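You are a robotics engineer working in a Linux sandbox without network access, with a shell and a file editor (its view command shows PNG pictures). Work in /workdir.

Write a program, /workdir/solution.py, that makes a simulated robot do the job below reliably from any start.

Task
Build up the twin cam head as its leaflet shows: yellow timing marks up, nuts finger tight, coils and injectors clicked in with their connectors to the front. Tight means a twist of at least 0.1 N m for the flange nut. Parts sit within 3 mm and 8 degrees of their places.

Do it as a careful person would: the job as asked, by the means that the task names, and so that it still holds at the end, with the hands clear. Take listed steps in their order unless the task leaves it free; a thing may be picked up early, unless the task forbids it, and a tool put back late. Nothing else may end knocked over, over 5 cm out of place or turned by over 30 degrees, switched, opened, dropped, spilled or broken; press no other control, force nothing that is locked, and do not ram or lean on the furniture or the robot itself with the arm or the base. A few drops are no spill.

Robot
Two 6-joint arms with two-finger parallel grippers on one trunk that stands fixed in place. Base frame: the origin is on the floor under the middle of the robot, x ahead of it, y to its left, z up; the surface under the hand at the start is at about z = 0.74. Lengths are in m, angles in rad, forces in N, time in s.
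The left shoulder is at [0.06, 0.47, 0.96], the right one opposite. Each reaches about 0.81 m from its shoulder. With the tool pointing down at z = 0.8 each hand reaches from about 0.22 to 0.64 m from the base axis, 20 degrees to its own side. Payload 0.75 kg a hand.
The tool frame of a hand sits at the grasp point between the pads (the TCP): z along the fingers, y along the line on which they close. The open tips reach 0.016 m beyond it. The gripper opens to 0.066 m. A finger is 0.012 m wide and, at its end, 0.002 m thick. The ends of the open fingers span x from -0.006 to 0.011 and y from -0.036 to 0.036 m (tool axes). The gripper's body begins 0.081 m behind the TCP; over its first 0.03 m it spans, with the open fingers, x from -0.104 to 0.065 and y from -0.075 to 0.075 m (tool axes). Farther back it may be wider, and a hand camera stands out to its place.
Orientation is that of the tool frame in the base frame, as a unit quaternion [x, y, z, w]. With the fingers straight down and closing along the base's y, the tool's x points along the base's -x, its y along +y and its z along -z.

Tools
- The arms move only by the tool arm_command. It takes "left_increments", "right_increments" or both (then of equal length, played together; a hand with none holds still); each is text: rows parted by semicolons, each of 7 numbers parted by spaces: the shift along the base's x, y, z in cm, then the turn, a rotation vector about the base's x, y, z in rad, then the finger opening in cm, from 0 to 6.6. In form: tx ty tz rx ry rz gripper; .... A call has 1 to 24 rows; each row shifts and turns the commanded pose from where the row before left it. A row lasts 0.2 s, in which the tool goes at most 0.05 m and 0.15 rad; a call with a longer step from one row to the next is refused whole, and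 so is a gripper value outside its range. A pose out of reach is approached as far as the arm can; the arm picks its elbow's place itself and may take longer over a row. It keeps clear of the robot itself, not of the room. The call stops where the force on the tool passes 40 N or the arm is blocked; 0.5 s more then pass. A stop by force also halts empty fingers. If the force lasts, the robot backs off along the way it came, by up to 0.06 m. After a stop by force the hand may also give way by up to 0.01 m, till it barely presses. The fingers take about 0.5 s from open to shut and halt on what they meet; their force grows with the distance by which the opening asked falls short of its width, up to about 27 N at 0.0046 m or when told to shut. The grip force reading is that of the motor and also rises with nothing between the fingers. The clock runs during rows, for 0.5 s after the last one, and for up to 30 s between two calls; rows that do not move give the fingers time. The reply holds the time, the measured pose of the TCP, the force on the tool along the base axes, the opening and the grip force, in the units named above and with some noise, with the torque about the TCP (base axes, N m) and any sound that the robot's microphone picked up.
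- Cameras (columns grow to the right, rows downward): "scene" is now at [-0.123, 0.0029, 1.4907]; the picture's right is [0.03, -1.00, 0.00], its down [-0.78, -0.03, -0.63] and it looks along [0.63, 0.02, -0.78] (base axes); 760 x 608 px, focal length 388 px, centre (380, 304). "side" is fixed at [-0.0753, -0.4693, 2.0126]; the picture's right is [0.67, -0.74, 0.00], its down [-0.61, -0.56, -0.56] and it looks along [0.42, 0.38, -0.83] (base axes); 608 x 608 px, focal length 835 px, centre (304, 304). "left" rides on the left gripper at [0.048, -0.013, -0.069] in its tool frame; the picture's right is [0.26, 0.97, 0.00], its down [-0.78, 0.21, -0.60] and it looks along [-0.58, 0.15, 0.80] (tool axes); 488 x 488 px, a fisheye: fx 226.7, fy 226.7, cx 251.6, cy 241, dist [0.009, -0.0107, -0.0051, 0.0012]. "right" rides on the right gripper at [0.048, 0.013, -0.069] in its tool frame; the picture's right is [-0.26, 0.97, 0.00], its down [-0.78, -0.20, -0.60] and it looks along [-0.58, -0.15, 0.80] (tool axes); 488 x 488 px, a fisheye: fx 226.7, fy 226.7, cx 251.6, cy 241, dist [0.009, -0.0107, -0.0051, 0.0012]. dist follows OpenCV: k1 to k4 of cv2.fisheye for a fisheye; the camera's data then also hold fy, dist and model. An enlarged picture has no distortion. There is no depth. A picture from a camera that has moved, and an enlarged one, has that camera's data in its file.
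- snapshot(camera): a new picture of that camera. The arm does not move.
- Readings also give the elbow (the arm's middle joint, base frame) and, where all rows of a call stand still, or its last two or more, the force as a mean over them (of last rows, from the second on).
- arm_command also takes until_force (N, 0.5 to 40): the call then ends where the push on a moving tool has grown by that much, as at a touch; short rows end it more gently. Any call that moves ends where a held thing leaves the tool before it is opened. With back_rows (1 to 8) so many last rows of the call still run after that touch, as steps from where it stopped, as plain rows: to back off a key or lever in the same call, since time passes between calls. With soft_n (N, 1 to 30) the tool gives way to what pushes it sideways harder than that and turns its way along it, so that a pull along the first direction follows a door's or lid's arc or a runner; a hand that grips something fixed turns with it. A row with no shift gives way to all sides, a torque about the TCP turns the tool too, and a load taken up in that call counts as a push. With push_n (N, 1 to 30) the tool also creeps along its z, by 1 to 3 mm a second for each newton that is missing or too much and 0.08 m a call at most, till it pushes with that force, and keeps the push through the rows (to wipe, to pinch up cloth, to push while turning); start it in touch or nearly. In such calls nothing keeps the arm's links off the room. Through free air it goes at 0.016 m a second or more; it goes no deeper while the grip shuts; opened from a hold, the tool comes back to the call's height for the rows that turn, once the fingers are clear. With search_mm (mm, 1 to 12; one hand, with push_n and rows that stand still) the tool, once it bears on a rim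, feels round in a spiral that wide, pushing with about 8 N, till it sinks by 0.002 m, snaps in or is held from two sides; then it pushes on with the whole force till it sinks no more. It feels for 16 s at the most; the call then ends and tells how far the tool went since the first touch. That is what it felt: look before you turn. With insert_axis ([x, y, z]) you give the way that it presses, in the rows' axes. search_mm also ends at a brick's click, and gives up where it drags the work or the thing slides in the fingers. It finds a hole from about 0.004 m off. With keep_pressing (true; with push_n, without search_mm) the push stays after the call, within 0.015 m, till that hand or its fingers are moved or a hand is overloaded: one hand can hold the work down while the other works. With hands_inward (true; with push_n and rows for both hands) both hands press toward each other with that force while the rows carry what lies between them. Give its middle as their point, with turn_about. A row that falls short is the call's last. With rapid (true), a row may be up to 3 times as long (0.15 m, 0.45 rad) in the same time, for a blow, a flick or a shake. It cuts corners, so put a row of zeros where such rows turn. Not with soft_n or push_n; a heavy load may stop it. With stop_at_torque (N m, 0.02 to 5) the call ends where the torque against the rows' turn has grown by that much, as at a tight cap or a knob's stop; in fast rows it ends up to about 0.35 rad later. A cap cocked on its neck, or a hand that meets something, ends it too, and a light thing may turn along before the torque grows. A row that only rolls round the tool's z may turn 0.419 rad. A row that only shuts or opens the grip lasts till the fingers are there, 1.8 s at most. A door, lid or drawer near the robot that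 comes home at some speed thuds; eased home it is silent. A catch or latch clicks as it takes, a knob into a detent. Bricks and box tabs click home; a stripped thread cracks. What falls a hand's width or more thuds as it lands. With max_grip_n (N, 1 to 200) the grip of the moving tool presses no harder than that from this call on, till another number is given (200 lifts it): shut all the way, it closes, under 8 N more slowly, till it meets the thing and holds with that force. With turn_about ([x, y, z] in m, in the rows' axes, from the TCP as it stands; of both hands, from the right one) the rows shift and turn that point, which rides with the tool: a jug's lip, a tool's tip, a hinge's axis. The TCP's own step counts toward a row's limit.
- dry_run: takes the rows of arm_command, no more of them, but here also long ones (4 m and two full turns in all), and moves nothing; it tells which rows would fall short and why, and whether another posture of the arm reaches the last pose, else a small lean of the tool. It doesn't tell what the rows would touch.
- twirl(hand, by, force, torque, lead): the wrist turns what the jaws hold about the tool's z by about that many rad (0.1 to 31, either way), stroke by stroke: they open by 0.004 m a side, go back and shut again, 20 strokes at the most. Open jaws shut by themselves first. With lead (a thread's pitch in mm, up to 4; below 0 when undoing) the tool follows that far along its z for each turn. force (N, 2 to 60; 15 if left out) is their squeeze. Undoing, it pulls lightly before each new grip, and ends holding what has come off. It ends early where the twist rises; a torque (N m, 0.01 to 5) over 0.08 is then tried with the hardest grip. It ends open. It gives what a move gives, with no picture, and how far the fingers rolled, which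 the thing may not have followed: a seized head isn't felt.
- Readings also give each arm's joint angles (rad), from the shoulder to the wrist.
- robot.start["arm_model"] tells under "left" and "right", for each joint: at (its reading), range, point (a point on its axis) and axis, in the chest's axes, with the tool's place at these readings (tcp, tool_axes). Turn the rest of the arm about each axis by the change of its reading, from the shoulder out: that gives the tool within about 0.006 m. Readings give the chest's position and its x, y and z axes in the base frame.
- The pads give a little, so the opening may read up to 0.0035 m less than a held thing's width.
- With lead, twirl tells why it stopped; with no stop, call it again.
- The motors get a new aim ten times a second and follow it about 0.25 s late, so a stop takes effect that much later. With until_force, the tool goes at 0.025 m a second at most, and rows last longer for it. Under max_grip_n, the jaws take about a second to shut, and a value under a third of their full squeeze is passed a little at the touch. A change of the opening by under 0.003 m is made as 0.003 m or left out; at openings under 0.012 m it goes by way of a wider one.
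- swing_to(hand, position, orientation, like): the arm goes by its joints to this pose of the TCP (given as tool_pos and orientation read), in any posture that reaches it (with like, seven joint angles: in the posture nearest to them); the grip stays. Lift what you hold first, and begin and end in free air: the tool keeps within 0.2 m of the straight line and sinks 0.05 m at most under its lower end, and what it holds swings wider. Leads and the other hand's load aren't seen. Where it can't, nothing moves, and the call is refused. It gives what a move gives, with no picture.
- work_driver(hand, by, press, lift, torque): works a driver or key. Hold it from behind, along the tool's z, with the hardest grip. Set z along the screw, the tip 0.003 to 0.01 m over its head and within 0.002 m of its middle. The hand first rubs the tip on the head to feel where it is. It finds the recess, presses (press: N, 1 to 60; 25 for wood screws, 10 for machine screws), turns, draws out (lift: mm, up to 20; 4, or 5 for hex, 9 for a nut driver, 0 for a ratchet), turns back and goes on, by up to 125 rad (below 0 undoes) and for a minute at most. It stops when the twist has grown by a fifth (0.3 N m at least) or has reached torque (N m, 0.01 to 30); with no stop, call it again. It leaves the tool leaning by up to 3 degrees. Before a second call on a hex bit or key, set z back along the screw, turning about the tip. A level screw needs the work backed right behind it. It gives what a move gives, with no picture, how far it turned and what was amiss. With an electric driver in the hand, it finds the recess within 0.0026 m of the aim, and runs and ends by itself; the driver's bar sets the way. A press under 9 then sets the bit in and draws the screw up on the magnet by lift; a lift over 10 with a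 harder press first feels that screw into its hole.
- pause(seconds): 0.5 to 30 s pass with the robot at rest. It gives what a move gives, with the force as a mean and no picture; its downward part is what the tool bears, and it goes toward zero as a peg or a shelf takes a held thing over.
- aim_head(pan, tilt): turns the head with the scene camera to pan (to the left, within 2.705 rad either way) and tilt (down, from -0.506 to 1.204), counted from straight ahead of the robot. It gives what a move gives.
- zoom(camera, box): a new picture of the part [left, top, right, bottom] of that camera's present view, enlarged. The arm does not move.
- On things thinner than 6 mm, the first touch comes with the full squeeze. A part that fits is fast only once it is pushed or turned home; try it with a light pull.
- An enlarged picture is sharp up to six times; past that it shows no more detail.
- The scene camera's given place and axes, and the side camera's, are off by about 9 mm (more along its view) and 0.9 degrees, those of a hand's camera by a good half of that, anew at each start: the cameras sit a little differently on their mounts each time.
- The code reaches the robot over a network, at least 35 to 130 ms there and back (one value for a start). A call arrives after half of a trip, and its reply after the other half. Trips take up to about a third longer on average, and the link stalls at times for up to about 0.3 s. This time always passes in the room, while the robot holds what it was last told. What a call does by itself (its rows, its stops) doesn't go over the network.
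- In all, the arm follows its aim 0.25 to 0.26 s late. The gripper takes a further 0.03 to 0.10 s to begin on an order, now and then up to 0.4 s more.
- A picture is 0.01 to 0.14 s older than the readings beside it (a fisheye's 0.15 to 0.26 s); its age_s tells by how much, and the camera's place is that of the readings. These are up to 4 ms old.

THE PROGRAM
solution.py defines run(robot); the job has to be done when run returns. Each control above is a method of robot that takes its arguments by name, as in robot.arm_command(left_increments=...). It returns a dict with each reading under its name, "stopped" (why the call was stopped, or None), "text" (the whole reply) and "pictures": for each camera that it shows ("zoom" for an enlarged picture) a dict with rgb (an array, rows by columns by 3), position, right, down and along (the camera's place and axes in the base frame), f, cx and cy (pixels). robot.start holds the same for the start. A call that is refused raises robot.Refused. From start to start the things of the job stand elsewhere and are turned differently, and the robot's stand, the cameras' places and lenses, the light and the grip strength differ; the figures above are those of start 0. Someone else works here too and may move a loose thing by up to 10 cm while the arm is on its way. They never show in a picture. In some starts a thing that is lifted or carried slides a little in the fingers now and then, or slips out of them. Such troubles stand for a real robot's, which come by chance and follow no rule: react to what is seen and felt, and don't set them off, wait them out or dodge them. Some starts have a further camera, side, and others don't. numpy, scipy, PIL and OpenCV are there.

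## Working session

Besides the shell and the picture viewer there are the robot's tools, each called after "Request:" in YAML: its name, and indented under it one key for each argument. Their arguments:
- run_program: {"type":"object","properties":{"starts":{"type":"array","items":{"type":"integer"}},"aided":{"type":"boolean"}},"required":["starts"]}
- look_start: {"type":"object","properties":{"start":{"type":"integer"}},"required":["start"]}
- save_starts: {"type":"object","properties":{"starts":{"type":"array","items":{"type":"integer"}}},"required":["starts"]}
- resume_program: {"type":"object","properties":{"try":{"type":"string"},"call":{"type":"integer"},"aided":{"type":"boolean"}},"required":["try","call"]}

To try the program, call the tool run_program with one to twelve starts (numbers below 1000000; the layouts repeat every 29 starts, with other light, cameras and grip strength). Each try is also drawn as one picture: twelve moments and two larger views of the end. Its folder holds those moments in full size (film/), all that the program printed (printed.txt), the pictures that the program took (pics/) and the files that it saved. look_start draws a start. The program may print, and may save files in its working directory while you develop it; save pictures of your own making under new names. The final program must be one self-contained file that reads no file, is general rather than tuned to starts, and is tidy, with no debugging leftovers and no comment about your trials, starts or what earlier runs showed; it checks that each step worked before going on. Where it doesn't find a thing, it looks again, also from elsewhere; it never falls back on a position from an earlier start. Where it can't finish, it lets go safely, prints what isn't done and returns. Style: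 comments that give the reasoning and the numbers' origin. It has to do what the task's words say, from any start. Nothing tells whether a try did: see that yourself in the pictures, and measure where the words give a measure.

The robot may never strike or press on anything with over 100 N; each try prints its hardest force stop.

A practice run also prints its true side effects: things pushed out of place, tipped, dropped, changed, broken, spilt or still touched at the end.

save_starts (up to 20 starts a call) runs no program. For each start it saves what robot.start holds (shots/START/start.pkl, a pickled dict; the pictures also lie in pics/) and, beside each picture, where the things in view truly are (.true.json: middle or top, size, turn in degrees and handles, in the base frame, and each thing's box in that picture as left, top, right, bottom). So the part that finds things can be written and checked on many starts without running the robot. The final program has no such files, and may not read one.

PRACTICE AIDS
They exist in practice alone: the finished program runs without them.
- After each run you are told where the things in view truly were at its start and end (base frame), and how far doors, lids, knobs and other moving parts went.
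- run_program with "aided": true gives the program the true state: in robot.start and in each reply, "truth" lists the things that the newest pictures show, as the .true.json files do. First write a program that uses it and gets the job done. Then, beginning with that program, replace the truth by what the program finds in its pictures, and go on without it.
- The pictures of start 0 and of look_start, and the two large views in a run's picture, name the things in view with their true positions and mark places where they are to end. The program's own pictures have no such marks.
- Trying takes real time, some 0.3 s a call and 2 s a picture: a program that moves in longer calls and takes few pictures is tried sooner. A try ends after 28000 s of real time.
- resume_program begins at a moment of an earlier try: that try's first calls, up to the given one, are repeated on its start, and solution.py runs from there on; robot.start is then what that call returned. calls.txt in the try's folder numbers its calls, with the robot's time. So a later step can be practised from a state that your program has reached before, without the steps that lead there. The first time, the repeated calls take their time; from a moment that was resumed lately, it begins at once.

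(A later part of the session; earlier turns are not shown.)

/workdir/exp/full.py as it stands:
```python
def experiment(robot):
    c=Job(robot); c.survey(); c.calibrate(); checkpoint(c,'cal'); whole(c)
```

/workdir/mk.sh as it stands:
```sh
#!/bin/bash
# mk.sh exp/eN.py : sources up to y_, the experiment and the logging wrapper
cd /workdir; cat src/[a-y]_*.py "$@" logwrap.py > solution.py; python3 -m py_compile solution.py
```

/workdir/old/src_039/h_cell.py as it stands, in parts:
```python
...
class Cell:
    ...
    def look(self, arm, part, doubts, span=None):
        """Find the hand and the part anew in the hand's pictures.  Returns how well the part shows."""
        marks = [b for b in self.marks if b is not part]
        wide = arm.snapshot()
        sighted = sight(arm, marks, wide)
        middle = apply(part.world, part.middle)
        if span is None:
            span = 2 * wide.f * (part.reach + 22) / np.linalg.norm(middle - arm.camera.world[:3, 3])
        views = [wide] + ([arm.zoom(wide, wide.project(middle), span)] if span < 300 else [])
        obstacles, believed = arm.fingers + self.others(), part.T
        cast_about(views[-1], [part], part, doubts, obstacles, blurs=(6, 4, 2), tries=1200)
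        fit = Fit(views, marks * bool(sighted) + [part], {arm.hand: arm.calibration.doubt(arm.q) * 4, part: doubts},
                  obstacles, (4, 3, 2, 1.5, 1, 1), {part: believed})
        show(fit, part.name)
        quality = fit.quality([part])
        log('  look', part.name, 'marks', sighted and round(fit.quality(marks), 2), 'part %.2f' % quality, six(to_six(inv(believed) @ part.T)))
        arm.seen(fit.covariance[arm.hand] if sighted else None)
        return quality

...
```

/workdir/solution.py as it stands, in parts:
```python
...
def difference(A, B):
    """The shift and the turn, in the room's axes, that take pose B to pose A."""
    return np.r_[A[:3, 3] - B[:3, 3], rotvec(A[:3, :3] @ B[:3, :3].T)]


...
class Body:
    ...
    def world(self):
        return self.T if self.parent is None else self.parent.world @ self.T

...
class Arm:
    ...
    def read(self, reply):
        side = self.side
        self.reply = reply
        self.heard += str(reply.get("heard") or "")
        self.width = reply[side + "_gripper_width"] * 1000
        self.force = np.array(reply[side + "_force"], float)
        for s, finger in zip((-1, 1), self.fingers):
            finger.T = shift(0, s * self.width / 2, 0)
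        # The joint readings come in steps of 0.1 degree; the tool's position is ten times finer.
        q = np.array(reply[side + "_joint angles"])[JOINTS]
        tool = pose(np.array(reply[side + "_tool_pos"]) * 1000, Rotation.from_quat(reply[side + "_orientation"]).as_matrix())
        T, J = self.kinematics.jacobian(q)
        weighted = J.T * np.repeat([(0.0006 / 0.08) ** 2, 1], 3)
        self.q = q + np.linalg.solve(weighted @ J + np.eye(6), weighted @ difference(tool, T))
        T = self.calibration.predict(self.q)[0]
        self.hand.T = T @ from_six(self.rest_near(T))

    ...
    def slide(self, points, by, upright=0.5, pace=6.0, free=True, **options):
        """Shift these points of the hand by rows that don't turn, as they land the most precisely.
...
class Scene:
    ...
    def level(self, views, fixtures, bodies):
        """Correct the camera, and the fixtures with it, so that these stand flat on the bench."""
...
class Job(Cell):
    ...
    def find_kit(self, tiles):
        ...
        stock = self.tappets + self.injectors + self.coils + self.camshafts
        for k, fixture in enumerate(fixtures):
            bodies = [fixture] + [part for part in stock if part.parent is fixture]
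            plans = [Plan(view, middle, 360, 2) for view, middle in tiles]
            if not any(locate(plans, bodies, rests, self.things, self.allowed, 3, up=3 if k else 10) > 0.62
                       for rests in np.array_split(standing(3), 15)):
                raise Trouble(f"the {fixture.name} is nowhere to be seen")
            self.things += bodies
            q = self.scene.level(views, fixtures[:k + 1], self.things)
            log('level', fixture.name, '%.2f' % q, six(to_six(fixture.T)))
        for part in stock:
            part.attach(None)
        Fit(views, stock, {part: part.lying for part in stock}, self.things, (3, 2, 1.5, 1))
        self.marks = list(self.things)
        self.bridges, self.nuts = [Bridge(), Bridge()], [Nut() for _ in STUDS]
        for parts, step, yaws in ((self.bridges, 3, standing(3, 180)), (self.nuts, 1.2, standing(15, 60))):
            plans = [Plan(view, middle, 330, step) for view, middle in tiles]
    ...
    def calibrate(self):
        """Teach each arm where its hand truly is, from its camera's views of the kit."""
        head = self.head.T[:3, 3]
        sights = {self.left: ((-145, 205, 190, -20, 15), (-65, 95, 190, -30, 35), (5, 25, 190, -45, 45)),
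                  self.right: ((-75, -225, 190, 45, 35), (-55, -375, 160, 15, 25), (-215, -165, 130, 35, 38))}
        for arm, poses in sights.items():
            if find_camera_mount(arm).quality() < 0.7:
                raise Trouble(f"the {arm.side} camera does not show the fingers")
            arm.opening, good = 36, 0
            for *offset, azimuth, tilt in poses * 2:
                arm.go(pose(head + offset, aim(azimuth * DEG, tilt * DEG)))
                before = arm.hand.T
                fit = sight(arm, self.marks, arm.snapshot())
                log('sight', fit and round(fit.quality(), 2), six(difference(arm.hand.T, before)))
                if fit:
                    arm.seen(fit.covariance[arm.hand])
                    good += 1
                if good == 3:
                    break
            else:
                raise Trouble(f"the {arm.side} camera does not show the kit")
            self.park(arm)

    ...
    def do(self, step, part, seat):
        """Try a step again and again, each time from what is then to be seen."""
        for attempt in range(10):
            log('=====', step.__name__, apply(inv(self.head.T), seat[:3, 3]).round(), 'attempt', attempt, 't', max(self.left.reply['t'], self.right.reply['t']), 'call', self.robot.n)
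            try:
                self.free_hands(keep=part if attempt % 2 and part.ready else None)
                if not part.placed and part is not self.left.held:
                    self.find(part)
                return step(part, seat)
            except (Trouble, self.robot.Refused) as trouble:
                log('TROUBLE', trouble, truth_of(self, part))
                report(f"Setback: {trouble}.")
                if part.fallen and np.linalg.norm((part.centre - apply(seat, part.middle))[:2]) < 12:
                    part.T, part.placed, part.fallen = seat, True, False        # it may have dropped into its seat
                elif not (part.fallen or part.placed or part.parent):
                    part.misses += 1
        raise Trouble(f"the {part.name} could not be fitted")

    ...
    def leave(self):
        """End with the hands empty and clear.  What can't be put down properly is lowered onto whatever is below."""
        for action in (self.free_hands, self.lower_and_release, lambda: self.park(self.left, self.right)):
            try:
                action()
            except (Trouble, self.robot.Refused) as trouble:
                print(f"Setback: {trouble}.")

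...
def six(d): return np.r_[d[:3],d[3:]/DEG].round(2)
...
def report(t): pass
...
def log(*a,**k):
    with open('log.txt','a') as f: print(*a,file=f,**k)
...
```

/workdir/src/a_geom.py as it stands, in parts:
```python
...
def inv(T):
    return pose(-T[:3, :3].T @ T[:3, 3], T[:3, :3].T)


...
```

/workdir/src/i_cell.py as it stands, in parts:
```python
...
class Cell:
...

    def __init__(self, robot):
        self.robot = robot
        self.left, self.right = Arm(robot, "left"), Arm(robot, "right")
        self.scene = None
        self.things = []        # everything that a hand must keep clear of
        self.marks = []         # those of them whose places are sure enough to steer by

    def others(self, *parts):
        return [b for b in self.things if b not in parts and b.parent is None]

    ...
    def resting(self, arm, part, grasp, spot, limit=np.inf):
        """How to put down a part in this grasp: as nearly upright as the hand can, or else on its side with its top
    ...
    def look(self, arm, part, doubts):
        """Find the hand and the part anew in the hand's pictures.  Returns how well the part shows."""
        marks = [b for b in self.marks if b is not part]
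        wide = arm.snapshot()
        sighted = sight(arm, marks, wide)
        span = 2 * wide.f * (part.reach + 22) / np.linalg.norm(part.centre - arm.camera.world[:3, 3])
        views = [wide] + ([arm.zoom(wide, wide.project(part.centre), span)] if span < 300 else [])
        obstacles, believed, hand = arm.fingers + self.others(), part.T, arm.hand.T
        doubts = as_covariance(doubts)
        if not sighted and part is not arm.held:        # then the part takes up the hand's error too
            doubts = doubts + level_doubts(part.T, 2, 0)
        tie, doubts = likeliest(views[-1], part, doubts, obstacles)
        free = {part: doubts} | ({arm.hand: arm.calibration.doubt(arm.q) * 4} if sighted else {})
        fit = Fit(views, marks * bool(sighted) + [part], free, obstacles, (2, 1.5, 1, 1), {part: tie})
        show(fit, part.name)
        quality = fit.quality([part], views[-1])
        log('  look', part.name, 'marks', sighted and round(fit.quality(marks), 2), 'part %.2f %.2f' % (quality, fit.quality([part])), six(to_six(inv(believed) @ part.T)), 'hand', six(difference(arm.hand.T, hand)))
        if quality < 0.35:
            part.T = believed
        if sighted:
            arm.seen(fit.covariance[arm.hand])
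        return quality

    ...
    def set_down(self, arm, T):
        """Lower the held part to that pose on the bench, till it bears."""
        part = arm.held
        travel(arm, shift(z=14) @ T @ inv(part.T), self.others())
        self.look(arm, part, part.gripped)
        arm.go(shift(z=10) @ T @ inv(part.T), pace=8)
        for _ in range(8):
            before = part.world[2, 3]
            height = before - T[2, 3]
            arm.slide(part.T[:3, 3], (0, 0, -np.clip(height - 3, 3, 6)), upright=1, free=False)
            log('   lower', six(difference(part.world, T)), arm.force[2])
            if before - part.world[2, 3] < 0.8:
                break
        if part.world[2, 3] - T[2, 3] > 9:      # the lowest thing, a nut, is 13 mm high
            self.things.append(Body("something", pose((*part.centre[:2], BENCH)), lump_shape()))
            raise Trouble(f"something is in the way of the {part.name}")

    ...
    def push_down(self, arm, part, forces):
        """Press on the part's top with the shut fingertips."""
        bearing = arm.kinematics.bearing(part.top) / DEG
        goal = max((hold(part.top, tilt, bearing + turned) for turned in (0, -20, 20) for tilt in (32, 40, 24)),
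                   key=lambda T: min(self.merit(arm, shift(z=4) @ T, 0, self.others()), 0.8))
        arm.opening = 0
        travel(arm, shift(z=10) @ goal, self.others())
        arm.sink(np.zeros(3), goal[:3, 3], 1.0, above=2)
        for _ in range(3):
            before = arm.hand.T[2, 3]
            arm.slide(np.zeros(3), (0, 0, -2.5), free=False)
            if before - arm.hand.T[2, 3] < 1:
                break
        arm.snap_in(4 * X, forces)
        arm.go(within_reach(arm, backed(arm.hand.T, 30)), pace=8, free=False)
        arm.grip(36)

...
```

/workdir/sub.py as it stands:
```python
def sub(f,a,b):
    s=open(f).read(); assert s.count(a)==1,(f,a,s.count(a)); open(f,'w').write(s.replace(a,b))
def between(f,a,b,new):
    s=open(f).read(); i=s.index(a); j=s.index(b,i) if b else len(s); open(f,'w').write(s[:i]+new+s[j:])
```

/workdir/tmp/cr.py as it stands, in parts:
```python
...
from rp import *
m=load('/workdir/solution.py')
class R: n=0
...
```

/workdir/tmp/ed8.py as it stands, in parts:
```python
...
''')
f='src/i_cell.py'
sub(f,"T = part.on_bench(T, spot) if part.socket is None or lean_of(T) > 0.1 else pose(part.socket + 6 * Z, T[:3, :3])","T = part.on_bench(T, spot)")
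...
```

```bash
cd /workdir && cat src/c_shapes.py; sed -n 440,452p runs/065_start96/log.txt | cut -c1-200; sed -n 675,692p runs/065_start87/log.txt | cut -c1-160
```

```text
# ---------------------------------------------------------------- the kit
# All sizes were measured in enlarged pictures from several sides.  The head's frame stands on
# the bench under its middle: x from inlet to exhaust, y towards the sprockets' end.

DECK = 84.0         # the face with the tappet bores
SADDLE = 110.0      # the camshafts' axis, and the face that the bridges sit on
STUD_TIP = 137.5
WELL_TOP = 104.0    # the coils' tubes
BOSS_TOP = 63.0     # the injectors' bosses
TAPPET_HEIGHT, BRIDGE_HEIGHT, NUT_HEIGHT = 24.0, 18.0, 13.0
NUT_FLATS, PITCH = 13.0, 1.25
NUT_TRAVEL = 7.5    # from where its thread takes down to the bridge
INJECTOR_LENGTH, COIL_LENGTH = 63.5, 106.1
BORES = [(x, y) for x in (45, -45) for y in (-62, -26, 26, 62)]
STUDS = [(x, y) for y in (-95, 95) for x in (70, -70)]
WELLS = [(0, -44), (0, 44)]
PORTS = [(-100.5, -44), (-100.5, 44)]
LABEL_X = 73.0      # the INLET and EXHAUST labels lie this far either side of the middle


def head_shape():
    s = Shape(4)
    s.slab((-95, 95), (-144.6, 144.6), (0, 7), 9)
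    s.slab((-84.8, 84.8), (-107.8, 107.8), (7, DECK), 9)
    for x, y in BORES:
        s.circle((x, y, DECK), 15)
    for x, y in STUDS:
        s.rod((x, y, SADDLE), (x, y, STUD_TIP - 1), 4, rims=(False, False))
        s.circle((x, y, STUD_TIP), 3.1)
        s.circle((np.sign(x) * 84, np.sign(y) * 134, 11.7), 4.9)        # the plate's bolts
    for x, y in WELLS:
        s.rod((x, y, DECK), (x, y, WELL_TOP), 13.9, rims=(False, True))
        s.circle((x, y, WELL_TOP), 10.8)
    for x, y in PORTS:
        s.slab((-112.8, -80), (y - 21.9, y + 21.9), (24, BOSS_TOP), 7)
        s.circle((x, y, BOSS_TOP), 7.2)
        s.circle((-115.5, y, 35.2), 9, X)
    for side in (-1, 1):
        s.outline(rectangle((side * LABEL_X - 8, side * LABEL_X + 8), (-38, 38), DECK))
        ys = sorted((side * 86, side * 104))        # a bearing wall with its two saddles
        s.box((-80, 80), ys, (DECK, 98), edges=False)
        for xs in ((-80, -57.6), (-32.4, 32.4), (57.6, 80)):
            s.box(xs, ys, (98, SADDLE), edges=False)
            s.outline(rectangle(xs, ys, SADDLE))
        for y in ys:
            s.line((-80, y, DECK), (-80, y, SADDLE))
    ys = (-118, -111)                               # the red plate, slotted for the camshafts' tails
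    s.box((-66, 66), ys, (60, 99), edges=False)
    for xs in ((-66, -51.3), (-38.6, 38.6), (51.3, 66)):
        s.box(xs, ys, (99, 114.2), edges=False)
        s.outline(rectangle(xs, ys, 114.2))
    s.outline([(-66, -118, 114), (-66, -118, 60), (66, -118, 60), (66, -118, 114)], closed=False)
    s.outline([(-66, -111, 114), (-66, -111, 60), (-66, -118, 60)], closed=False)
    return s.done()


def tray_shape():
    s = Shape(5)
    s.slab((-52, 52), (-106, 106), (0, 6.4), 5)
    return s.done()


def stand_shape():
    """The stand of the coils and injectors."""
    s = Shape(5)
    s.slab((-22, 22), (-106, 106), (0, 19.2), 5)
    return s.done()


def cradle_shape():
    """The cradle of the camshafts."""
    s = Shape(5)
    s.box((-55.8, 55.8), (-100, 100), (0, 3), edges=False)
    s.outline(rectangle((-55.8, 55.8), (-100, 100), 3))
    for ys in ((-100, -90), (90, 100)):
        s.box((-56, 56), ys, (3, 21), edges=False)
        for xs in ((-56, -44.6), (-19.4, 19.4), (44.6, 56)):
            s.box(xs, ys, (21, 33.8), edges=False)
            s.outline(rectangle(xs, ys, 33.8))
        for y in ys:
            s.line((-56, y, 3), (-56, y, 33.8))
    return s.done()


def tappet_shape():
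    """Origin in the middle of its foot."""
    s = Shape(2.5)
    s.rod(0.7 * Z, (TAPPET_HEIGHT - 0.3) * Z, 13.95)
    s.circle(TAPPET_HEIGHT * Z, 10)         # the shim
    return s.done()


def camshaft_shape():
    """Origin in the middle of the coloured band, y towards the sprocket, z to the timing mark."""
    s = Shape(3)
    s.rod(-11 * Y, 11 * Y, 10.5)
    for side in (-1, 1):
        for a, b in ((11.5, 19.7), (32.3, 55.7), (68.3, 80)):
            s.rod(side * a * Y, side * b * Y, 10.4, rims=(False, False))
        s.rod(side * 80 * Y, side * 84 * Y, 14.5)                               # thrust collar
        s.rod(side * 85 * Y, side * 104.6 * Y, 11.3, rims=(False, True))        # journal
        heel = [(side * 15.2 * np.cos(a), 0, 15.2 * np.sin(a)) for a in np.linspace(-2.1, 2.1, 9)]
        nose = [(side * (6.7 * np.cos(a) - 16), 0, 6.7 * np.sin(a)) for a in np.linspace(2.1, 4.18, 4)]
        for middle in (side * 26, side * 62):
            ring = np.array(heel + nose) + (middle - 6.3) * Y
            s.prism(ring, 12.6 * Y, edges=False)
            s.outline(ring)
            s.outline(ring + 12.6 * Y)
    s.rod(105 * Y, 118 * Y, 10.4, rims=(False, False))
    s.rod(118 * Y, 126 * Y, 28, rims=(False, False), sides=False)               # sprocket
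    s.outline(rectangle((-3, 3), (117.7, 126.3), 29.3))                         # timing mark
    s.box((-4.1, 4.1), (-122, -108), (-10, 10))                                 # flat tail
    return s.done()


def bridge_shape():
    """Origin in the middle of its underside, x along it."""
    s = Shape(4)
    s.box((-80, 80), (-9, 9), (0, BRIDGE_HEIGHT), edges=False)
    s.outline(rectangle((-80, 80), (-9, 9), BRIDGE_HEIGHT))
    for end in (-1, 1):
        for z in (0, BRIDGE_HEIGHT):
            s.circle((end * 70, 0, z), 4.3)
        for x in (33, 57, 80):
            s.line((end * x, -9, 0), (end * x, 9, 0))
        for y in (-9, 9):
            s.outline([(end * 45 + 12 * np.cos(a), y, 12 * np.sin(a)) for a in np.linspace(0, np.pi, 6)], closed=False)
            s.line((end * 80, y, 0), (end * 80, y, BRIDGE_HEIGHT))
            s.line((end * 57, y, 0), (end * 80, y, 0))
            s.line((0, y, 0), (end * 33, y, 0))
    return s.done()


def nut_shape():
    """Origin under the flange; two of its flats face along y."""
    s = Shape(1.8)
    ring, rise = polygon(1.7 * Z, NUT_FLATS / np.sqrt(3), 6), 11 * Z
    s.prism(ring, rise, edges=False)
    for corner in ring:
        s.line(corner, corner + rise)
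    s.outline(polygon(12.9 * Z, 12 / np.sqrt(3), 6))       # the top, inside its chamfer
    for z in (0, NUT_HEIGHT):
        s.circle(z * Z, 4.75)
    s.rod(0.2 * Z, 1.35 * Z, 8.6, sides=False)
    return s.done()


def injector_shape():
    """Origin in the middle of its top; the connector points along -x."""
    s = Shape(2)
    s.rod(-10 * Z, 0 * Z, 5.9, rims=(False, True), sides=False)
    s.rod(-6.4 * Z, -3.4 * Z, 6.7, sides=False)                     # upper sealing ring
    s.rod(-45.1 * Z, -12.1 * Z, 8.85, rims=(False, False))          # the body, and its chamfered ends
    s.rod(-45.8 * Z, -11.4 * Z, 7.9, sides=False)
    s.box((-21, -8), (-6.5, 6.5), (-26.9, -16.1))
    s.rod(-62.2 * Z, -45.8 * Z, 6.7, rims=(False, False))           # the nozzle, and its tip
    s.rod(-INJECTOR_LENGTH * Z, -62.2 * Z, 5.4, rims=(True, False), sides=False)
    for z in (-54.2, -52.7):                                        # lower sealing ring
        s.circle(z * Z, 6.8)
    return s.done()


def coil_shape():
    """Origin in the middle of its top; the connector points along -x."""
    s = Shape(3)
    s.box((-14.5, 14.5), (-14.5, 14.5), (-20, -0.7), edges=False)
    s.outline(rectangle((-13, 13), (-13, 13), 0))
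    s.box((-29, -14.5), (-8.5, 8.5), (-16.1, -5.5))
    s.rod(-43.5 * Z, -20 * Z, 13.35, rims=(True, False))
    s.rod(-COIL_LENGTH * Z, -43.5 * Z, 10.5, rims=(True, False))
    return s.done()


def lump_shape():
    """It stands for a thing that was felt but not seen."""
    s = Shape(10)
    s.box((-25, 25), (-25, 25), (0, 30))
    return s.done()


def finger_shape(side):
    """The finger on that side of the hand's y; origin in the middle of its tip's inner edge."""
    def section(back):
        return np.array([(5.2 + 0.193 * back, side * 0.094 * back, -back),
                         (5.2 + 0.193 * back, side * (0.4 + 0.488 * back), -back),
                         (-5.2 - 0.339 * back, side * (0.4 + 0.488 * back), -back),
                         (-5.2 - 0.339 * back, side * 0.094 * back, -back)])
    s = Shape(2)
    tip, middle, root = section(0), section(38), section(52)
    for a, b in ((tip[1], middle[1]), (tip[3], middle[3]), (tip[0], tip[3])):
        s.line(a, b)
    for x in (2.7, -8.5):       # the window in the finger
        s.line((-1.4, side * 1.8, -17.7), (x, side * 3.8, -38))
    s.solid(tip + (0, -side * 0.4, 0.4), root + (0.6, -side * 0.4, 0))
    s.solid(root, root - 45 * Z)
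    s.rod((4, side * 20, -58), (4, side * 35, -58), 16, rims=(False, False), sides=False)      # the boss at its root
    return s.done()
 grasp nut left merit 0.63 tool [ 0.81  0.   -0.59] [4.28 0.   7.74]
   guess 0 0.82
  [v056]  look nut marks 0.79 part 0.87 0.78 [ 0.55 -0.51 -0.18  0.04  0.03  1.27] hand [-0.21 -0.25  0.97 -0.12  0.29  0.03]
  at [-0.64  0.13  0.98  0.54 -0.11 -0.09]
  grip 12.2 [-1.18  0.02  1.27  0.18 -0.16 -0.05] 32.9
  lifted [-2.34 -0.1  27.18  0.01 -0.48 -0.24] [ 4.6 -4.2 -5.8] t 1042.1 call 595
   guess 0 0.70
  [v057]  look nut marks 0.75 part 0.73 0.70 [-0.19  0.06  0.1  -0.05 -0.41 -0.57] hand [ 0.13  0.1   0.   -0.01  0.03  0.09]
  go miss [ 0.55  0.96  1.35  0.15 -0.36 -0.07]
   poised [0.19 1.02 2.77]
   STOPPED stopped in row 3 (left hand): the force on the tool passed its limit at 40 N (the readings are from after the stop); the commanded pose is now the measured one [-2.4  1.1 -0.6]
   down [ 0.37 -0.69 -0.94] -0.6
   down [ 0.3  -0.64 -0.75] -3.1
  [v100]  spot nut 0.63 [-0.24  0.16 -0.    0.   -0.   -0.4 ]
 strokes (np.float64(0.9404999999999999), 44) 105.0
 grasp nut left merit inf tool [ 0.69  0.   -0.72] [4.45 0.   7.28]
 grasp nut left merit -1.03 tool [ 0.69  0.   -0.72] [4.45 0.   7.28]
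 grasp nut right merit 0.95 tool [ 0.  0. -1.] [0.  0.  5.5]
   guess 0 0.70
   guess 1 0.64
  [v101]  look nut marks 0.8 part 0.70 0.74 [-0.37  0.52 -0.04  0.05  0.07 -0.84] hand [-0.   -0.07 -0.05 -0.06 -0.08  0.06]
  at [ 0.11  0.19 -0.09 -0.04  0.02  0.23]
  grip 12.0 [ 0.03  0.89 -0.12  0.17  0.01  0.09] 33.5
  lifted [ 0.19  1.32 24.3   0.14  0.33  0.17] [-0.5 -0.8 -4.4] t 1718.7 call 986
 put down nut 0 [340.    0.  739.8] lean 0 tool [-0. -0. -1.]
   guess 0 0.80
  [v102]  look nut marks None part 0.81 0.83 [-0.1  -0.06  0.69  0.2   0.18 -0.1 ] hand [0. 0. 0. 0. 0. 0.]
   lower [ 4.05  6.69  9.98  1.37 -0.89  0.06] 1.9
TROUBLE something is in the way of the nut ('v103', array([351.,   7., 756.]), [(array([352.,   7., 756.]), 2, 59.0), (array([525.,  30., 875.]), 0, 90.0)])
===== fit_nut [ 70.  95. 136.] attempt 1 t 1727.8 call 993
 put down nut 0 [340.  -80.  739.8] lean 0 tool [-0.  0. -1.]
```

```bash
cd /workdir && python3 - <<'EOF'
from sub import *
sub('src/i_cell.py',"""        for _ in range(8):
            before = part.world[2, 3]
            height = before - T[2, 3]
            arm.slide(part.T[:3, 3], (0, 0, -np.clip(height - 3, 3, 6)), upright=1, free=False)
            log('   lower', six(difference(part.world, T)), arm.force[2])
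            if before - part.world[2, 3] < 0.8:
                break
""","""        stalls = 0
        for _ in range(9):
            height = part.world[2, 3] - T[2, 3]
            arm.slide(part.T[:3, 3], (0, 0, -np.clip(height - 3, 3, 6)), upright=1, free=False)
            log('   lower', six(difference(part.world, T)), arm.force[2])
            stalls = stalls + 1 if part.world[2, 3] - T[2, 3] > height - 0.8 else 0
            if stalls > (height > 4):       # higher up, one stall may be the joints' friction
                break
""")
EOF
cat > fin.py <<'EOF'
"""Build the final solution.py from src/, without the development calls."""
import ast,glob,re,sys
s=''.join(open(f).read() for f in sorted(glob.glob('/workdir/src/*.py')))
s=''.join(l for l in s.splitlines(True) if '# DEV' not in l).replace('report(f"','print(f"')
def dev(n): return isinstance(n,ast.Expr) and isinstance(n.value,ast.Call) and getattr(n.value.func,'id','') in('log','note','show')
drop=set()
for n in ast.walk(ast.parse(s)):
    if dev(n) or (isinstance(n,ast.If) and not n.orelse and all(map(dev,n.body))): drop|=set(range(n.lineno,n.end_lineno+1))
s=''.join(l for k,l in enumerate(s.splitlines(True),1) if k not in drop)
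for a,b in [("q = self.scene.level(","self.scene.level("),("                before = arm.hand.T\n                fit = sight","                fit = sight"),
            ("obstacles, believed, hand = arm.fingers + self.others(), part.T, arm.hand.T","obstacles, believed = arm.fingers + self.others(), part.T"),
            ('        self.force = np.array(reply[side + "_force"], float)\n','')]:
    assert s.count(a)==1,a; s=s.replace(a,b)
open(sys.argv[1] if sys.argv[1:] else '/workdir/solution.py','w').write(s)
# checks
t=ast.parse(s); import builtins,collections
loads=collections.Counter(n.id for n in ast.walk(t) if isinstance(n,ast.Name) and isinstance(n.ctx,ast.Load))
attrs=collections.Counter(n.attr for n in ast.walk(t) if isinstance(n,ast.Attribute) and isinstance(n.ctx,ast.Load))
stores={n.id for n in ast.walk(t) if isinstance(n,ast.Name) and not isinstance(n.ctx,ast.Load)}|{n.name for n in ast.walk(t) if isinstance(n,(ast.FunctionDef,ast.ClassDef,ast.ExceptHandler))}|{n.arg for n in ast.walk(t) if isinstance(n,ast.arg)}|{(n.asname or n.name) for n in ast.walk(t) if isinstance(n,ast.alias)}
print('undefined',[k for k in loads if k not in stores and not hasattr(builtins,k)])
print('never read',[k for k in stores if k and not loads[k] and not attrs[k] and k not in('_','run','__init__')])
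print('attr never read',{n.attr for n in ast.walk(t) if isinstance(n,ast.Attribute) and not attrs[n.attr]})
for f in ast.walk(t):
    if isinstance(f,ast.FunctionDef):
        L={n.id for n in ast.walk(f) if isinstance(n,ast.Name) and isinstance(n.ctx,ast.Load)}
        S={n.id for n in ast.walk(f) if isinstance(n,ast.Name) and isinstance(n.ctx,ast.Store)}|{a.arg for a in f.args.args}
        if S-L-{'_','self'}: print(' unused in',f.name,S-L-{'_','self'})
print(len(s.splitlines()),'lines; longest',max(map(len,s.splitlines())),'over 130:',sum(len(l)>130 for l in s.splitlines()),'over 120:',sum(len(l)>120 for l in s.splitlines()))
EOF
python3 fin.py tmp/final.py; python3 -c "import pyflakes" 2>&1
```

```text
undefined []
never read []
attr never read set()
 unused in agrees {'view'}
 unused in keel {'grasp'}
 unused in keel {'grasp'}
 unused in put_down {'amiss'}
2474 lines; longest 138 over 130: 12 over 120: 51
Traceback (most recent call last):
  File "<string>", line 1, in <module>
    import pyflakes
ModuleNotFoundError: No module named 'pyflakes'
```

```bash
cd /workdir && python3 - <<'EOF'
from sub import *
sub('fin.py','for a,b in [("q = self','for a,b in [("amiss, T = self.resting(arm, part, inv(part.T)","_, T = self.resting(arm, part, inv(part.T)"),("q = self')
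EOF
./mk.sh exp/base.py exp/full.py
```

```text
(no output)
```

Request:
run_program:
  starts: [34,93,101,89,90,116,117,118,119]

```text
start 34: the program ran to its end; ended at 2819 s after 1533 calls; force stops 1, the hardest at 40 N; side effects: none; picture: runs/066_start34/film.png
truly, at the start (base frame, m): bucket tappet middle [0.525, 0.325, 0.755], turned -90.0 degrees; bucket tappet middle [0.525, 0.377, 0.755], turned -90.0 degrees; bucket tappet middle [0.525, 0.429, 0.755], turned -90.0 degrees; bucket tappet middle [0.525, 0.481, 0.755], turned -90.0 degrees; bucket tappet middle [0.581, 0.325, 0.755], turned -90.0 degrees; bucket tappet middle [0.581, 0.377, 0.755], turned -90.0 degrees; bucket tappet middle [0.581, 0.429, 0.755], turned -90.0 degrees; bucket tappet middle [0.581, 0.481, 0.755], turned -90.0 degrees; blue banded camshaft middle [0.619, -0.18, 0.773], turned -90.0 degrees; red banded camshaft middle [0.683, -0.18, 0.773], turned -90.0 degrees; bearing bridge middle [0.45, -0.068, 0.749], turned 0.0 degrees; bearing bridge middle [0.516, -0.11, 0.749], turned -16.0 degrees; flange nut middle [0.553, -0.219, 0.746], turned -112.0 degrees; flange nut middle [0.507, -0.339, 0.746], turned -104.0 degrees; flange nut middle [0.41, -0.129, 0.746], turned -71.0 degrees; flange nut middle [0.501, -0.219, 0.746], turned -52.0 degrees
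truly, at the end (base frame, m): bucket tappet middle [0.55, 0.063, 0.823], turned -89.0 degrees; bucket tappet middle [0.55, 0.099, 0.823], turned -164.0 degrees; bucket tappet middle [0.55, 0.151, 0.823], turned -120.0 degrees; bucket tappet middle [0.55, 0.187, 0.823], turned 180.0 degrees; bucket tappet middle [0.64, 0.063, 0.823], turned -89.0 degrees; bucket tappet middle [0.64, 0.099, 0.823], turned 180.0 degrees; bucket tappet middle [0.64, 0.151, 0.823], turned -74.0 degrees; bucket tappet middle [0.64, 0.187, 0.823], turned -134.0 degrees; blue banded camshaft middle [0.55, 0.13, 0.85], turned -90.0 degrees; red banded camshaft middle [0.64, 0.13, 0.85], turned -90.0 degrees; bearing bridge middle [0.596, 0.03, 0.859], turned 90.0 degrees; bearing bridge middle [0.596, 0.22, 0.859], turned 90.0 degrees; flange nut middle [0.525, 0.22, 0.875], turned -10.0 degrees; flange nut middle [0.665, 0.22, 0.875], turned 62.0 degrees; flange nut middle [0.665, 0.03, 0.875], turned 111.0 degrees; flange nut middle [0.525, 0.03, 0.875], turned -26.0 degrees
ALL DONE []

start 93: the program ran to its end; ended at 2699 s after 1495 calls; force stops 0; side effects: none; picture: runs/066_start93/film.png
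truly, at the start (base frame, m): bucket tappet middle [0.525, 0.325, 0.755], turned -90.0 degrees; bucket tappet middle [0.525, 0.377, 0.755], turned -90.0 degrees; bucket tappet middle [0.525, 0.429, 0.755], turned -90.0 degrees; bucket tappet middle [0.525, 0.481, 0.755], turned -90.0 degrees; bucket tappet middle [0.581, 0.325, 0.755], turned -90.0 degrees; bucket tappet middle [0.581, 0.377, 0.755], turned -90.0 degrees; bucket tappet middle [0.581, 0.429, 0.755], turned -90.0 degrees; bucket tappet middle [0.581, 0.481, 0.755], turned -90.0 degrees; blue banded camshaft middle [0.619, -0.18, 0.773], turned -90.0 degrees; red banded camshaft middle [0.683, -0.18, 0.773], turned -90.0 degrees; bearing bridge middle [0.452, -0.143, 0.749], turned -11.0 degrees; bearing bridge middle [0.552, -0.128, 0.749], turned -3.0 degrees; flange nut middle [0.552, -0.242, 0.746], turned -109.0 degrees; flange nut middle [0.508, -0.203, 0.746], turned -100.0 degrees; flange nut middle [0.41, -0.251, 0.746], turned -121.0 degrees; flange nut middle [0.559, -0.326, 0.746], turned -81.0 degrees
truly, at the end (base frame, m): bucket tappet middle [0.55, 0.063, 0.823], turned -90.0 degrees; bucket tappet middle [0.55, 0.099, 0.823], turned -164.0 degrees; bucket tappet middle [0.55, 0.151, 0.823], turned -120.0 degrees; bucket tappet middle [0.55, 0.187, 0.823], turned -178.0 degrees; bucket tappet middle [0.64, 0.063, 0.823], turned -89.0 degrees; bucket tappet middle [0.64, 0.099, 0.823], turned -180.0 degrees; bucket tappet middle [0.64, 0.151, 0.823], turned -149.0 degrees; bucket tappet middle [0.64, 0.187, 0.823], turned -119.0 degrees; blue banded camshaft middle [0.55, 0.131, 0.85], turned -90.0 degrees; red banded camshaft middle [0.64, 0.13, 0.85], turned -90.0 degrees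; bearing bridge middle [0.596, 0.03, 0.859], turned 90.0 degrees; bearing bridge middle [0.595, 0.22, 0.859], turned 90.0 degrees; flange nut middle [0.665, 0.22, 0.875], turned 123.0 degrees; flange nut middle [0.525, 0.03, 0.875], turned -87.0 degrees; flange nut middle [0.665, 0.03, 0.875], turned 52.0 degrees; flange nut middle [0.525, 0.22, 0.875], turned 49.0 degrees
ALL DONE []

start 101: the program ran to its end; ended at 2608 s after 1375 calls; force stops 0; side effects: none; picture: runs/066_start101/film.png
truly, at the start (base frame, m): bucket tappet middle [0.525, 0.325, 0.755], turned -90.0 degrees; bucket tappet middle [0.525, 0.377, 0.755], turned -90.0 degrees; bucket tappet middle [0.525, 0.429, 0.755], turned -90.0 degrees; bucket tappet middle [0.525, 0.481, 0.755], turned -90.0 degrees; bucket tappet middle [0.581, 0.325, 0.755], turned -90.0 degrees; bucket tappet middle [0.581, 0.377, 0.755], turned -90.0 degrees; bucket tappet middle [0.581, 0.429, 0.755], turned -90.0 degrees; bucket tappet middle [0.581, 0.481, 0.755], turned -90.0 degrees; blue banded camshaft middle [0.619, -0.18, 0.773], turned -90.0 degrees; red banded camshaft middle [0.683, -0.18, 0.773], turned -90.0 degrees; bearing bridge middle [0.559, -0.142, 0.749], turned 0.0 degrees; bearing bridge middle [0.457, -0.108, 0.749], turned 17.0 degrees; flange nut middle [0.435, -0.214, 0.746], turned -124.0 degrees; flange nut middle [0.543, -0.339, 0.746], turned -113.0 degrees; flange nut middle [0.521, -0.195, 0.746], turned -88.0 degrees; flange nut middle [0.442, -0.267, 0.746], turned -94.0 degrees
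truly, at the end (base frame, m): bucket tappet middle [0.55, 0.063, 0.823], turned -90.0 degrees; bucket tappet middle [0.55, 0.099, 0.823], turned -166.0 degrees; bucket tappet middle [0.55, 0.151, 0.823], turned -121.0 degrees; bucket tappet middle [0.55, 0.187, 0.823], turned -179.0 degrees; bucket tappet middle [0.64, 0.063, 0.823], turned -91.0 degrees; bucket tappet middle [0.64, 0.099, 0.823], turned -179.0 degrees; bucket tappet middle [0.64, 0.151, 0.823], turned -76.0 degrees; bucket tappet middle [0.64, 0.187, 0.823], turned -135.0 degrees; blue banded camshaft middle [0.55, 0.13, 0.85], turned -90.0 degrees; red banded camshaft middle [0.64, 0.13, 0.85], turned -90.0 degrees; bearing bridge middle [0.595, 0.22, 0.859], turned 90.0 degrees; bearing bridge middle [0.596, 0.03, 0.859], turned 90.0 degrees; flange nut middle [0.665, 0.03, 0.875], turned 40.0 degrees; flange nut middle [0.525, 0.22, 0.875], turned -12.0 degrees; flange nut middle [0.665, 0.22, 0.875], turned 122.0 degrees; flange nut middle [0.525, 0.03, 0.875], turned -88.0 degrees
ALL DONE []

start 89: the program ran to its end; ended at 2531 s after 1367 calls; force stops 0; side effects: none; picture: runs/066_start89/film.png
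truly, at the start (base frame, m): bucket tappet middle [0.525, 0.325, 0.755], turned -90.0 degrees; bucket tappet middle [0.525, 0.377, 0.755], turned -90.0 degrees; bucket tappet middle [0.525, 0.429, 0.755], turned -90.0 degrees; bucket tappet middle [0.525, 0.481, 0.755], turned -90.0 degrees; bucket tappet middle [0.581, 0.325, 0.755], turned -90.0 degrees; bucket tappet middle [0.581, 0.377, 0.755], turned -90.0 degrees; bucket tappet middle [0.581, 0.429, 0.755], turned -90.0 degrees; bucket tappet middle [0.581, 0.481, 0.755], turned -90.0 degrees; blue banded camshaft middle [0.619, -0.18, 0.773], turned -90.0 degrees; red banded camshaft middle [0.683, -0.18, 0.773], turned -90.0 degrees; bearing bridge middle [0.434, -0.126, 0.749], turned 26.0 degrees; bearing bridge middle [0.553, -0.13, 0.749], turned 7.0 degrees; flange nut middle [0.509, -0.202, 0.746], turned -104.0 degrees; flange nut middle [0.456, -0.238, 0.746], turned -116.0 degrees; flange nut middle [0.411, -0.247, 0.746], turned -116.0 degrees; flange nut middle [0.391, -0.299, 0.746], turned -60.0 degrees
truly, at the end (base frame, m): bucket tappet middle [0.55, 0.063, 0.823], turned -92.0 degrees; bucket tappet middle [0.55, 0.099, 0.823], turned -163.0 degrees; bucket tappet middle [0.55, 0.151, 0.823], turned -121.0 degrees; bucket tappet middle [0.55, 0.187, 0.823], turned -166.0 degrees; bucket tappet middle [0.64, 0.063, 0.823], turned -91.0 degrees; bucket tappet middle [0.64, 0.099, 0.823], turned -107.0 degrees; bucket tappet middle [0.64, 0.151, 0.823], turned -73.0 degrees; bucket tappet middle [0.64, 0.187, 0.823], turned -105.0 degrees; blue banded camshaft middle [0.55, 0.131, 0.85], turned -90.0 degrees; red banded camshaft middle [0.64, 0.13, 0.85], turned -90.0 degrees; bearing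 bridge middle [0.596, 0.03, 0.859], turned 90.0 degrees; bearing bridge middle [0.595, 0.221, 0.859], turned 90.0 degrees; flange nut middle [0.525, 0.22, 0.875], turned -13.0 degrees; flange nut middle [0.665, 0.22, 0.875], turned 62.0 degrees; flange nut middle [0.525, 0.03, 0.875], turned 32.0 degrees; flange nut middle [0.665, 0.03, 0.875], turned 48.0 degrees
ALL DONE []

start 90: the program ran to its end; ended at 2710 s after 1485 calls; force stops 0; side effects: none; picture: runs/066_start90/film.png
truly, at the start (base frame, m): bucket tappet middle [0.525, 0.325, 0.755], turned -90.0 degrees; bucket tappet middle [0.525, 0.377, 0.755], turned -90.0 degrees; bucket tappet middle [0.525, 0.429, 0.755], turned -90.0 degrees; bucket tappet middle [0.525, 0.481, 0.755], turned -90.0 degrees; bucket tappet middle [0.581, 0.325, 0.755], turned -90.0 degrees; bucket tappet middle [0.581, 0.377, 0.755], turned -90.0 degrees; bucket tappet middle [0.581, 0.429, 0.755], turned -90.0 degrees; bucket tappet middle [0.581, 0.481, 0.755], turned -90.0 degrees; blue banded camshaft middle [0.619, -0.18, 0.773], turned -90.0 degrees; red banded camshaft middle [0.683, -0.18, 0.773], turned -90.0 degrees; bearing bridge middle [0.425, -0.143, 0.749], turned 4.0 degrees; bearing bridge middle [0.485, -0.119, 0.749], turned 3.0 degrees; flange nut middle [0.562, -0.177, 0.746], turned -108.0 degrees; flange nut middle [0.56, -0.288, 0.746], turned -100.0 degrees; flange nut middle [0.471, -0.276, 0.746], turned -98.0 degrees; flange nut middle [0.495, -0.321, 0.746], turned -88.0 degrees
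truly, at the end (base frame, m): bucket tappet middle [0.55, 0.063, 0.823], turned -165.0 degrees; bucket tappet middle [0.55, 0.099, 0.823], turned -91.0 degrees; bucket tappet middle [0.55, 0.151, 0.823], turned -121.0 degrees; bucket tappet middle [0.55, 0.187, 0.823], turned -179.0 degrees; bucket tappet middle [0.64, 0.063, 0.823], turned -90.0 degrees; bucket tappet middle [0.64, 0.099, 0.823], turned -105.0 degrees; bucket tappet middle [0.64, 0.151, 0.823], turned -149.0 degrees; bucket tappet middle [0.64, 0.187, 0.823], turned -105.0 degrees; blue banded camshaft middle [0.55, 0.131, 0.85], turned -90.0 degrees; red banded camshaft middle [0.64, 0.131, 0.85], turned -90.0 degrees; bearing bridge middle [0.596, 0.03, 0.859], turned 90.0 degrees; bearing bridge middle [0.596, 0.22, 0.859], turned 90.0 degrees; flange nut middle [0.525, 0.22, 0.875], turned -12.0 degrees; flange nut middle [0.665, 0.22, 0.875], turned 62.0 degrees; flange nut middle [0.665, 0.03, 0.875], turned 49.0 degrees; flange nut middle [0.525, 0.03, 0.875], turned 92.0 degrees
ALL DONE []

start 116: the program ran to its end; ended at 2645 s after 1374 calls; force stops 0; side effects: none; picture: runs/066_start116/film.png
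truly, at the start (base frame, m): bucket tappet middle [0.525, 0.325, 0.755], turned -90.0 degrees; bucket tappet middle [0.525, 0.377, 0.755], turned -90.0 degrees; bucket tappet middle [0.525, 0.429, 0.755], turned -90.0 degrees; bucket tappet middle [0.525, 0.481, 0.755], turned -90.0 degrees; bucket tappet middle [0.581, 0.325, 0.755], turned -90.0 degrees; bucket tappet middle [0.581, 0.377, 0.755], turned -90.0 degrees; bucket tappet middle [0.581, 0.429, 0.755], turned -90.0 degrees; bucket tappet middle [0.581, 0.481, 0.755], turned -90.0 degrees; blue banded camshaft middle [0.619, -0.18, 0.773], turned -90.0 degrees; red banded camshaft middle [0.683, -0.18, 0.773], turned -90.0 degrees; bearing bridge middle [0.46, -0.064, 0.749], turned -8.0 degrees; bearing bridge middle [0.545, -0.1, 0.749], turned 2.0 degrees; flange nut middle [0.435, -0.249, 0.746], turned -79.0 degrees; flange nut middle [0.452, -0.297, 0.746], turned -50.0 degrees; flange nut middle [0.5, -0.233, 0.746], turned -56.0 degrees; flange nut middle [0.385, -0.308, 0.746], turned -127.0 degrees
truly, at the end (base frame, m): bucket tappet middle [0.55, 0.063, 0.823], turned -89.0 degrees; bucket tappet middle [0.55, 0.099, 0.823], turned -164.0 degrees; bucket tappet middle [0.55, 0.151, 0.823], turned -120.0 degrees; bucket tappet middle [0.55, 0.187, 0.823], turned -179.0 degrees; bucket tappet middle [0.64, 0.063, 0.823], turned -91.0 degrees; bucket tappet middle [0.64, 0.099, 0.823], turned -104.0 degrees; bucket tappet middle [0.64, 0.151, 0.823], turned -148.0 degrees; bucket tappet middle [0.64, 0.187, 0.823], turned -105.0 degrees; blue banded camshaft middle [0.55, 0.13, 0.85], turned -90.0 degrees; red banded camshaft middle [0.64, 0.13, 0.85], turned -90.0 degrees; bearing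 bridge middle [0.595, 0.03, 0.859], turned 90.0 degrees; bearing bridge middle [0.595, 0.22, 0.859], turned 90.0 degrees; flange nut middle [0.525, 0.03, 0.875], turned 95.0 degrees; flange nut middle [0.665, 0.22, 0.875], turned 126.0 degrees; flange nut middle [0.525, 0.22, 0.875], turned 50.0 degrees; flange nut middle [0.665, 0.03, 0.875], turned 51.0 degrees
ALL DONE []

start 117: the program ran to its end; ended at 3609 s after 1976 calls; force stops 0; side effects: none; picture: runs/066_start117/film.png
truly, at the start (base frame, m): bucket tappet middle [0.525, 0.325, 0.755], turned -90.0 degrees; bucket tappet middle [0.525, 0.377, 0.755], turned -90.0 degrees; bucket tappet middle [0.525, 0.429, 0.755], turned -90.0 degrees; bucket tappet middle [0.525, 0.481, 0.755], turned -90.0 degrees; bucket tappet middle [0.581, 0.325, 0.755], turned -90.0 degrees; bucket tappet middle [0.581, 0.377, 0.755], turned -90.0 degrees; bucket tappet middle [0.581, 0.429, 0.755], turned -90.0 degrees; bucket tappet middle [0.581, 0.481, 0.755], turned -90.0 degrees; blue banded camshaft middle [0.619, -0.18, 0.773], turned -90.0 degrees; red banded camshaft middle [0.683, -0.18, 0.773], turned -90.0 degrees; bearing bridge middle [0.557, -0.137, 0.749], turned 0.0 degrees; bearing bridge middle [0.431, -0.155, 0.749], turned -35.0 degrees; flange nut middle [0.543, -0.244, 0.746], turned -82.0 degrees; flange nut middle [0.621, -0.342, 0.746], turned -93.0 degrees; flange nut middle [0.541, -0.296, 0.746], turned -99.0 degrees; flange nut middle [0.37, -0.285, 0.746], turned -67.0 degrees
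truly, at the end (base frame, m): bucket tappet middle [0.55, 0.063, 0.823], turned -90.0 degrees; bucket tappet middle [0.55, 0.099, 0.823], turned 180.0 degrees; bucket tappet middle [0.55, 0.151, 0.823], turned -120.0 degrees; bucket tappet middle [0.55, 0.187, 0.823], turned -166.0 degrees; bucket tappet middle [0.64, 0.063, 0.823], turned -91.0 degrees; bucket tappet middle [0.64, 0.099, 0.823], turned -179.0 degrees; bucket tappet middle [0.64, 0.151, 0.823], turned -150.0 degrees; bucket tappet middle [0.64, 0.187, 0.823], turned -120.0 degrees; blue banded camshaft middle [0.55, 0.13, 0.85], turned -90.0 degrees; red banded camshaft middle [0.64, 0.131, 0.85], turned -90.0 degrees; bearing bridge middle [0.595, 0.22, 0.859], turned 90.0 degrees; bearing bridge middle [0.596, 0.03, 0.859], turned 90.0 degrees; flange nut middle [0.665, 0.22, 0.875], turned 123.0 degrees; flange nut middle [0.621, -0.342, 0.746], turned -93.0 degrees; flange nut middle [0.525, 0.03, 0.875], turned 93.0 degrees; flange nut middle [0.665, 0.03, 0.875], turned 109.0 degrees
FAILED 15 the nut could not be fitted
NOT DONE [15]

start 118: the program ran to its end; ended at 2428 s after 1324 calls; force stops 0; side effects: none; picture: runs/066_start118/film.png
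truly, at the start (base frame, m): bucket tappet middle [0.525, 0.325, 0.755], turned -90.0 degrees; bucket tappet middle [0.525, 0.377, 0.755], turned -90.0 degrees; bucket tappet middle [0.525, 0.429, 0.755], turned -90.0 degrees; bucket tappet middle [0.525, 0.481, 0.755], turned -90.0 degrees; bucket tappet middle [0.581, 0.325, 0.755], turned -90.0 degrees; bucket tappet middle [0.581, 0.377, 0.755], turned -90.0 degrees; bucket tappet middle [0.581, 0.429, 0.755], turned -90.0 degrees; bucket tappet middle [0.581, 0.481, 0.755], turned -90.0 degrees; blue banded camshaft middle [0.619, -0.18, 0.773], turned -90.0 degrees; red banded camshaft middle [0.683, -0.18, 0.773], turned -90.0 degrees; bearing bridge middle [0.434, -0.126, 0.749], turned 26.0 degrees; bearing bridge middle [0.553, -0.13, 0.749], turned 7.0 degrees; flange nut middle [0.509, -0.202, 0.746], turned -104.0 degrees; flange nut middle [0.456, -0.238, 0.746], turned -116.0 degrees; flange nut middle [0.411, -0.247, 0.746], turned -116.0 degrees; flange nut middle [0.391, -0.3, 0.746], turned -60.0 degrees
truly, at the end (base frame, m): bucket tappet middle [0.55, 0.063, 0.823], turned -90.0 degrees; bucket tappet middle [0.55, 0.099, 0.823], turned -165.0 degrees; bucket tappet middle [0.55, 0.151, 0.823], turned -120.0 degrees; bucket tappet middle [0.55, 0.187, 0.823], turned -166.0 degrees; bucket tappet middle [0.64, 0.063, 0.823], turned -90.0 degrees; bucket tappet middle [0.64, 0.099, 0.823], turned -104.0 degrees; bucket tappet middle [0.64, 0.151, 0.823], turned -74.0 degrees; bucket tappet middle [0.64, 0.187, 0.823], turned -106.0 degrees; blue banded camshaft middle [0.55, 0.13, 0.85], turned -90.0 degrees; red banded camshaft middle [0.64, 0.129, 0.85], turned -90.0 degrees; bearing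 bridge middle [0.596, 0.03, 0.859], turned 90.0 degrees; bearing bridge middle [0.596, 0.22, 0.859], turned 90.0 degrees; flange nut middle [0.525, 0.22, 0.875], turned -12.0 degrees; flange nut middle [0.665, 0.22, 0.875], turned -60.0 degrees; flange nut middle [0.525, 0.03, 0.875], turned 33.0 degrees; flange nut middle [0.665, 0.03, 0.875], turned 47.0 degrees
ALL DONE []

start 119: the program ran to its end; ended at 2493 s after 1314 calls; force stops 0; side effects: none; picture: runs/066_start119/film.png
truly, at the start (base frame, m): bucket tappet middle [0.525, 0.325, 0.755], turned -90.0 degrees; bucket tappet middle [0.525, 0.377, 0.755], turned -90.0 degrees; bucket tappet middle [0.525, 0.429, 0.755], turned -90.0 degrees; bucket tappet middle [0.525, 0.481, 0.755], turned -90.0 degrees; bucket tappet middle [0.581, 0.325, 0.755], turned -90.0 degrees; bucket tappet middle [0.581, 0.377, 0.755], turned -90.0 degrees; bucket tappet middle [0.581, 0.429, 0.755], turned -90.0 degrees; bucket tappet middle [0.581, 0.481, 0.755], turned -90.0 degrees; blue banded camshaft middle [0.619, -0.18, 0.773], turned -90.0 degrees; red banded camshaft middle [0.683, -0.18, 0.773], turned -90.0 degrees; bearing bridge middle [0.425, -0.143, 0.749], turned 4.0 degrees; bearing bridge middle [0.485, -0.119, 0.749], turned 3.0 degrees; flange nut middle [0.562, -0.177, 0.746], turned -108.0 degrees; flange nut middle [0.56, -0.288, 0.746], turned -100.0 degrees; flange nut middle [0.471, -0.276, 0.746], turned -98.0 degrees; flange nut middle [0.495, -0.321, 0.746], turned -88.0 degrees
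truly, at the end (base frame, m): bucket tappet middle [0.55, 0.063, 0.823], turned -165.0 degrees; bucket tappet middle [0.55, 0.099, 0.823], turned -90.0 degrees; bucket tappet middle [0.55, 0.151, 0.823], turned -120.0 degrees; bucket tappet middle [0.55, 0.187, 0.823], turned -164.0 degrees; bucket tappet middle [0.64, 0.063, 0.823], turned -90.0 degrees; bucket tappet middle [0.64, 0.099, 0.823], turned -105.0 degrees; bucket tappet middle [0.64, 0.151, 0.823], turned -150.0 degrees; bucket tappet middle [0.64, 0.187, 0.823], turned -105.0 degrees; blue banded camshaft middle [0.55, 0.13, 0.85], turned -90.0 degrees; red banded camshaft middle [0.64, 0.13, 0.85], turned -90.0 degrees; bearing bridge middle [0.596, 0.03, 0.859], turned 90.0 degrees; bearing bridge middle [0.596, 0.22, 0.859], turned 90.0 degrees; flange nut middle [0.525, 0.22, 0.875], turned -12.0 degrees; flange nut middle [0.665, 0.22, 0.875], turned 60.0 degrees; flange nut middle [0.665, 0.03, 0.875], turned 47.0 degrees; flange nut middle [0.525, 0.03, 0.875], turned 93.0 degrees
ALL DONE []
```

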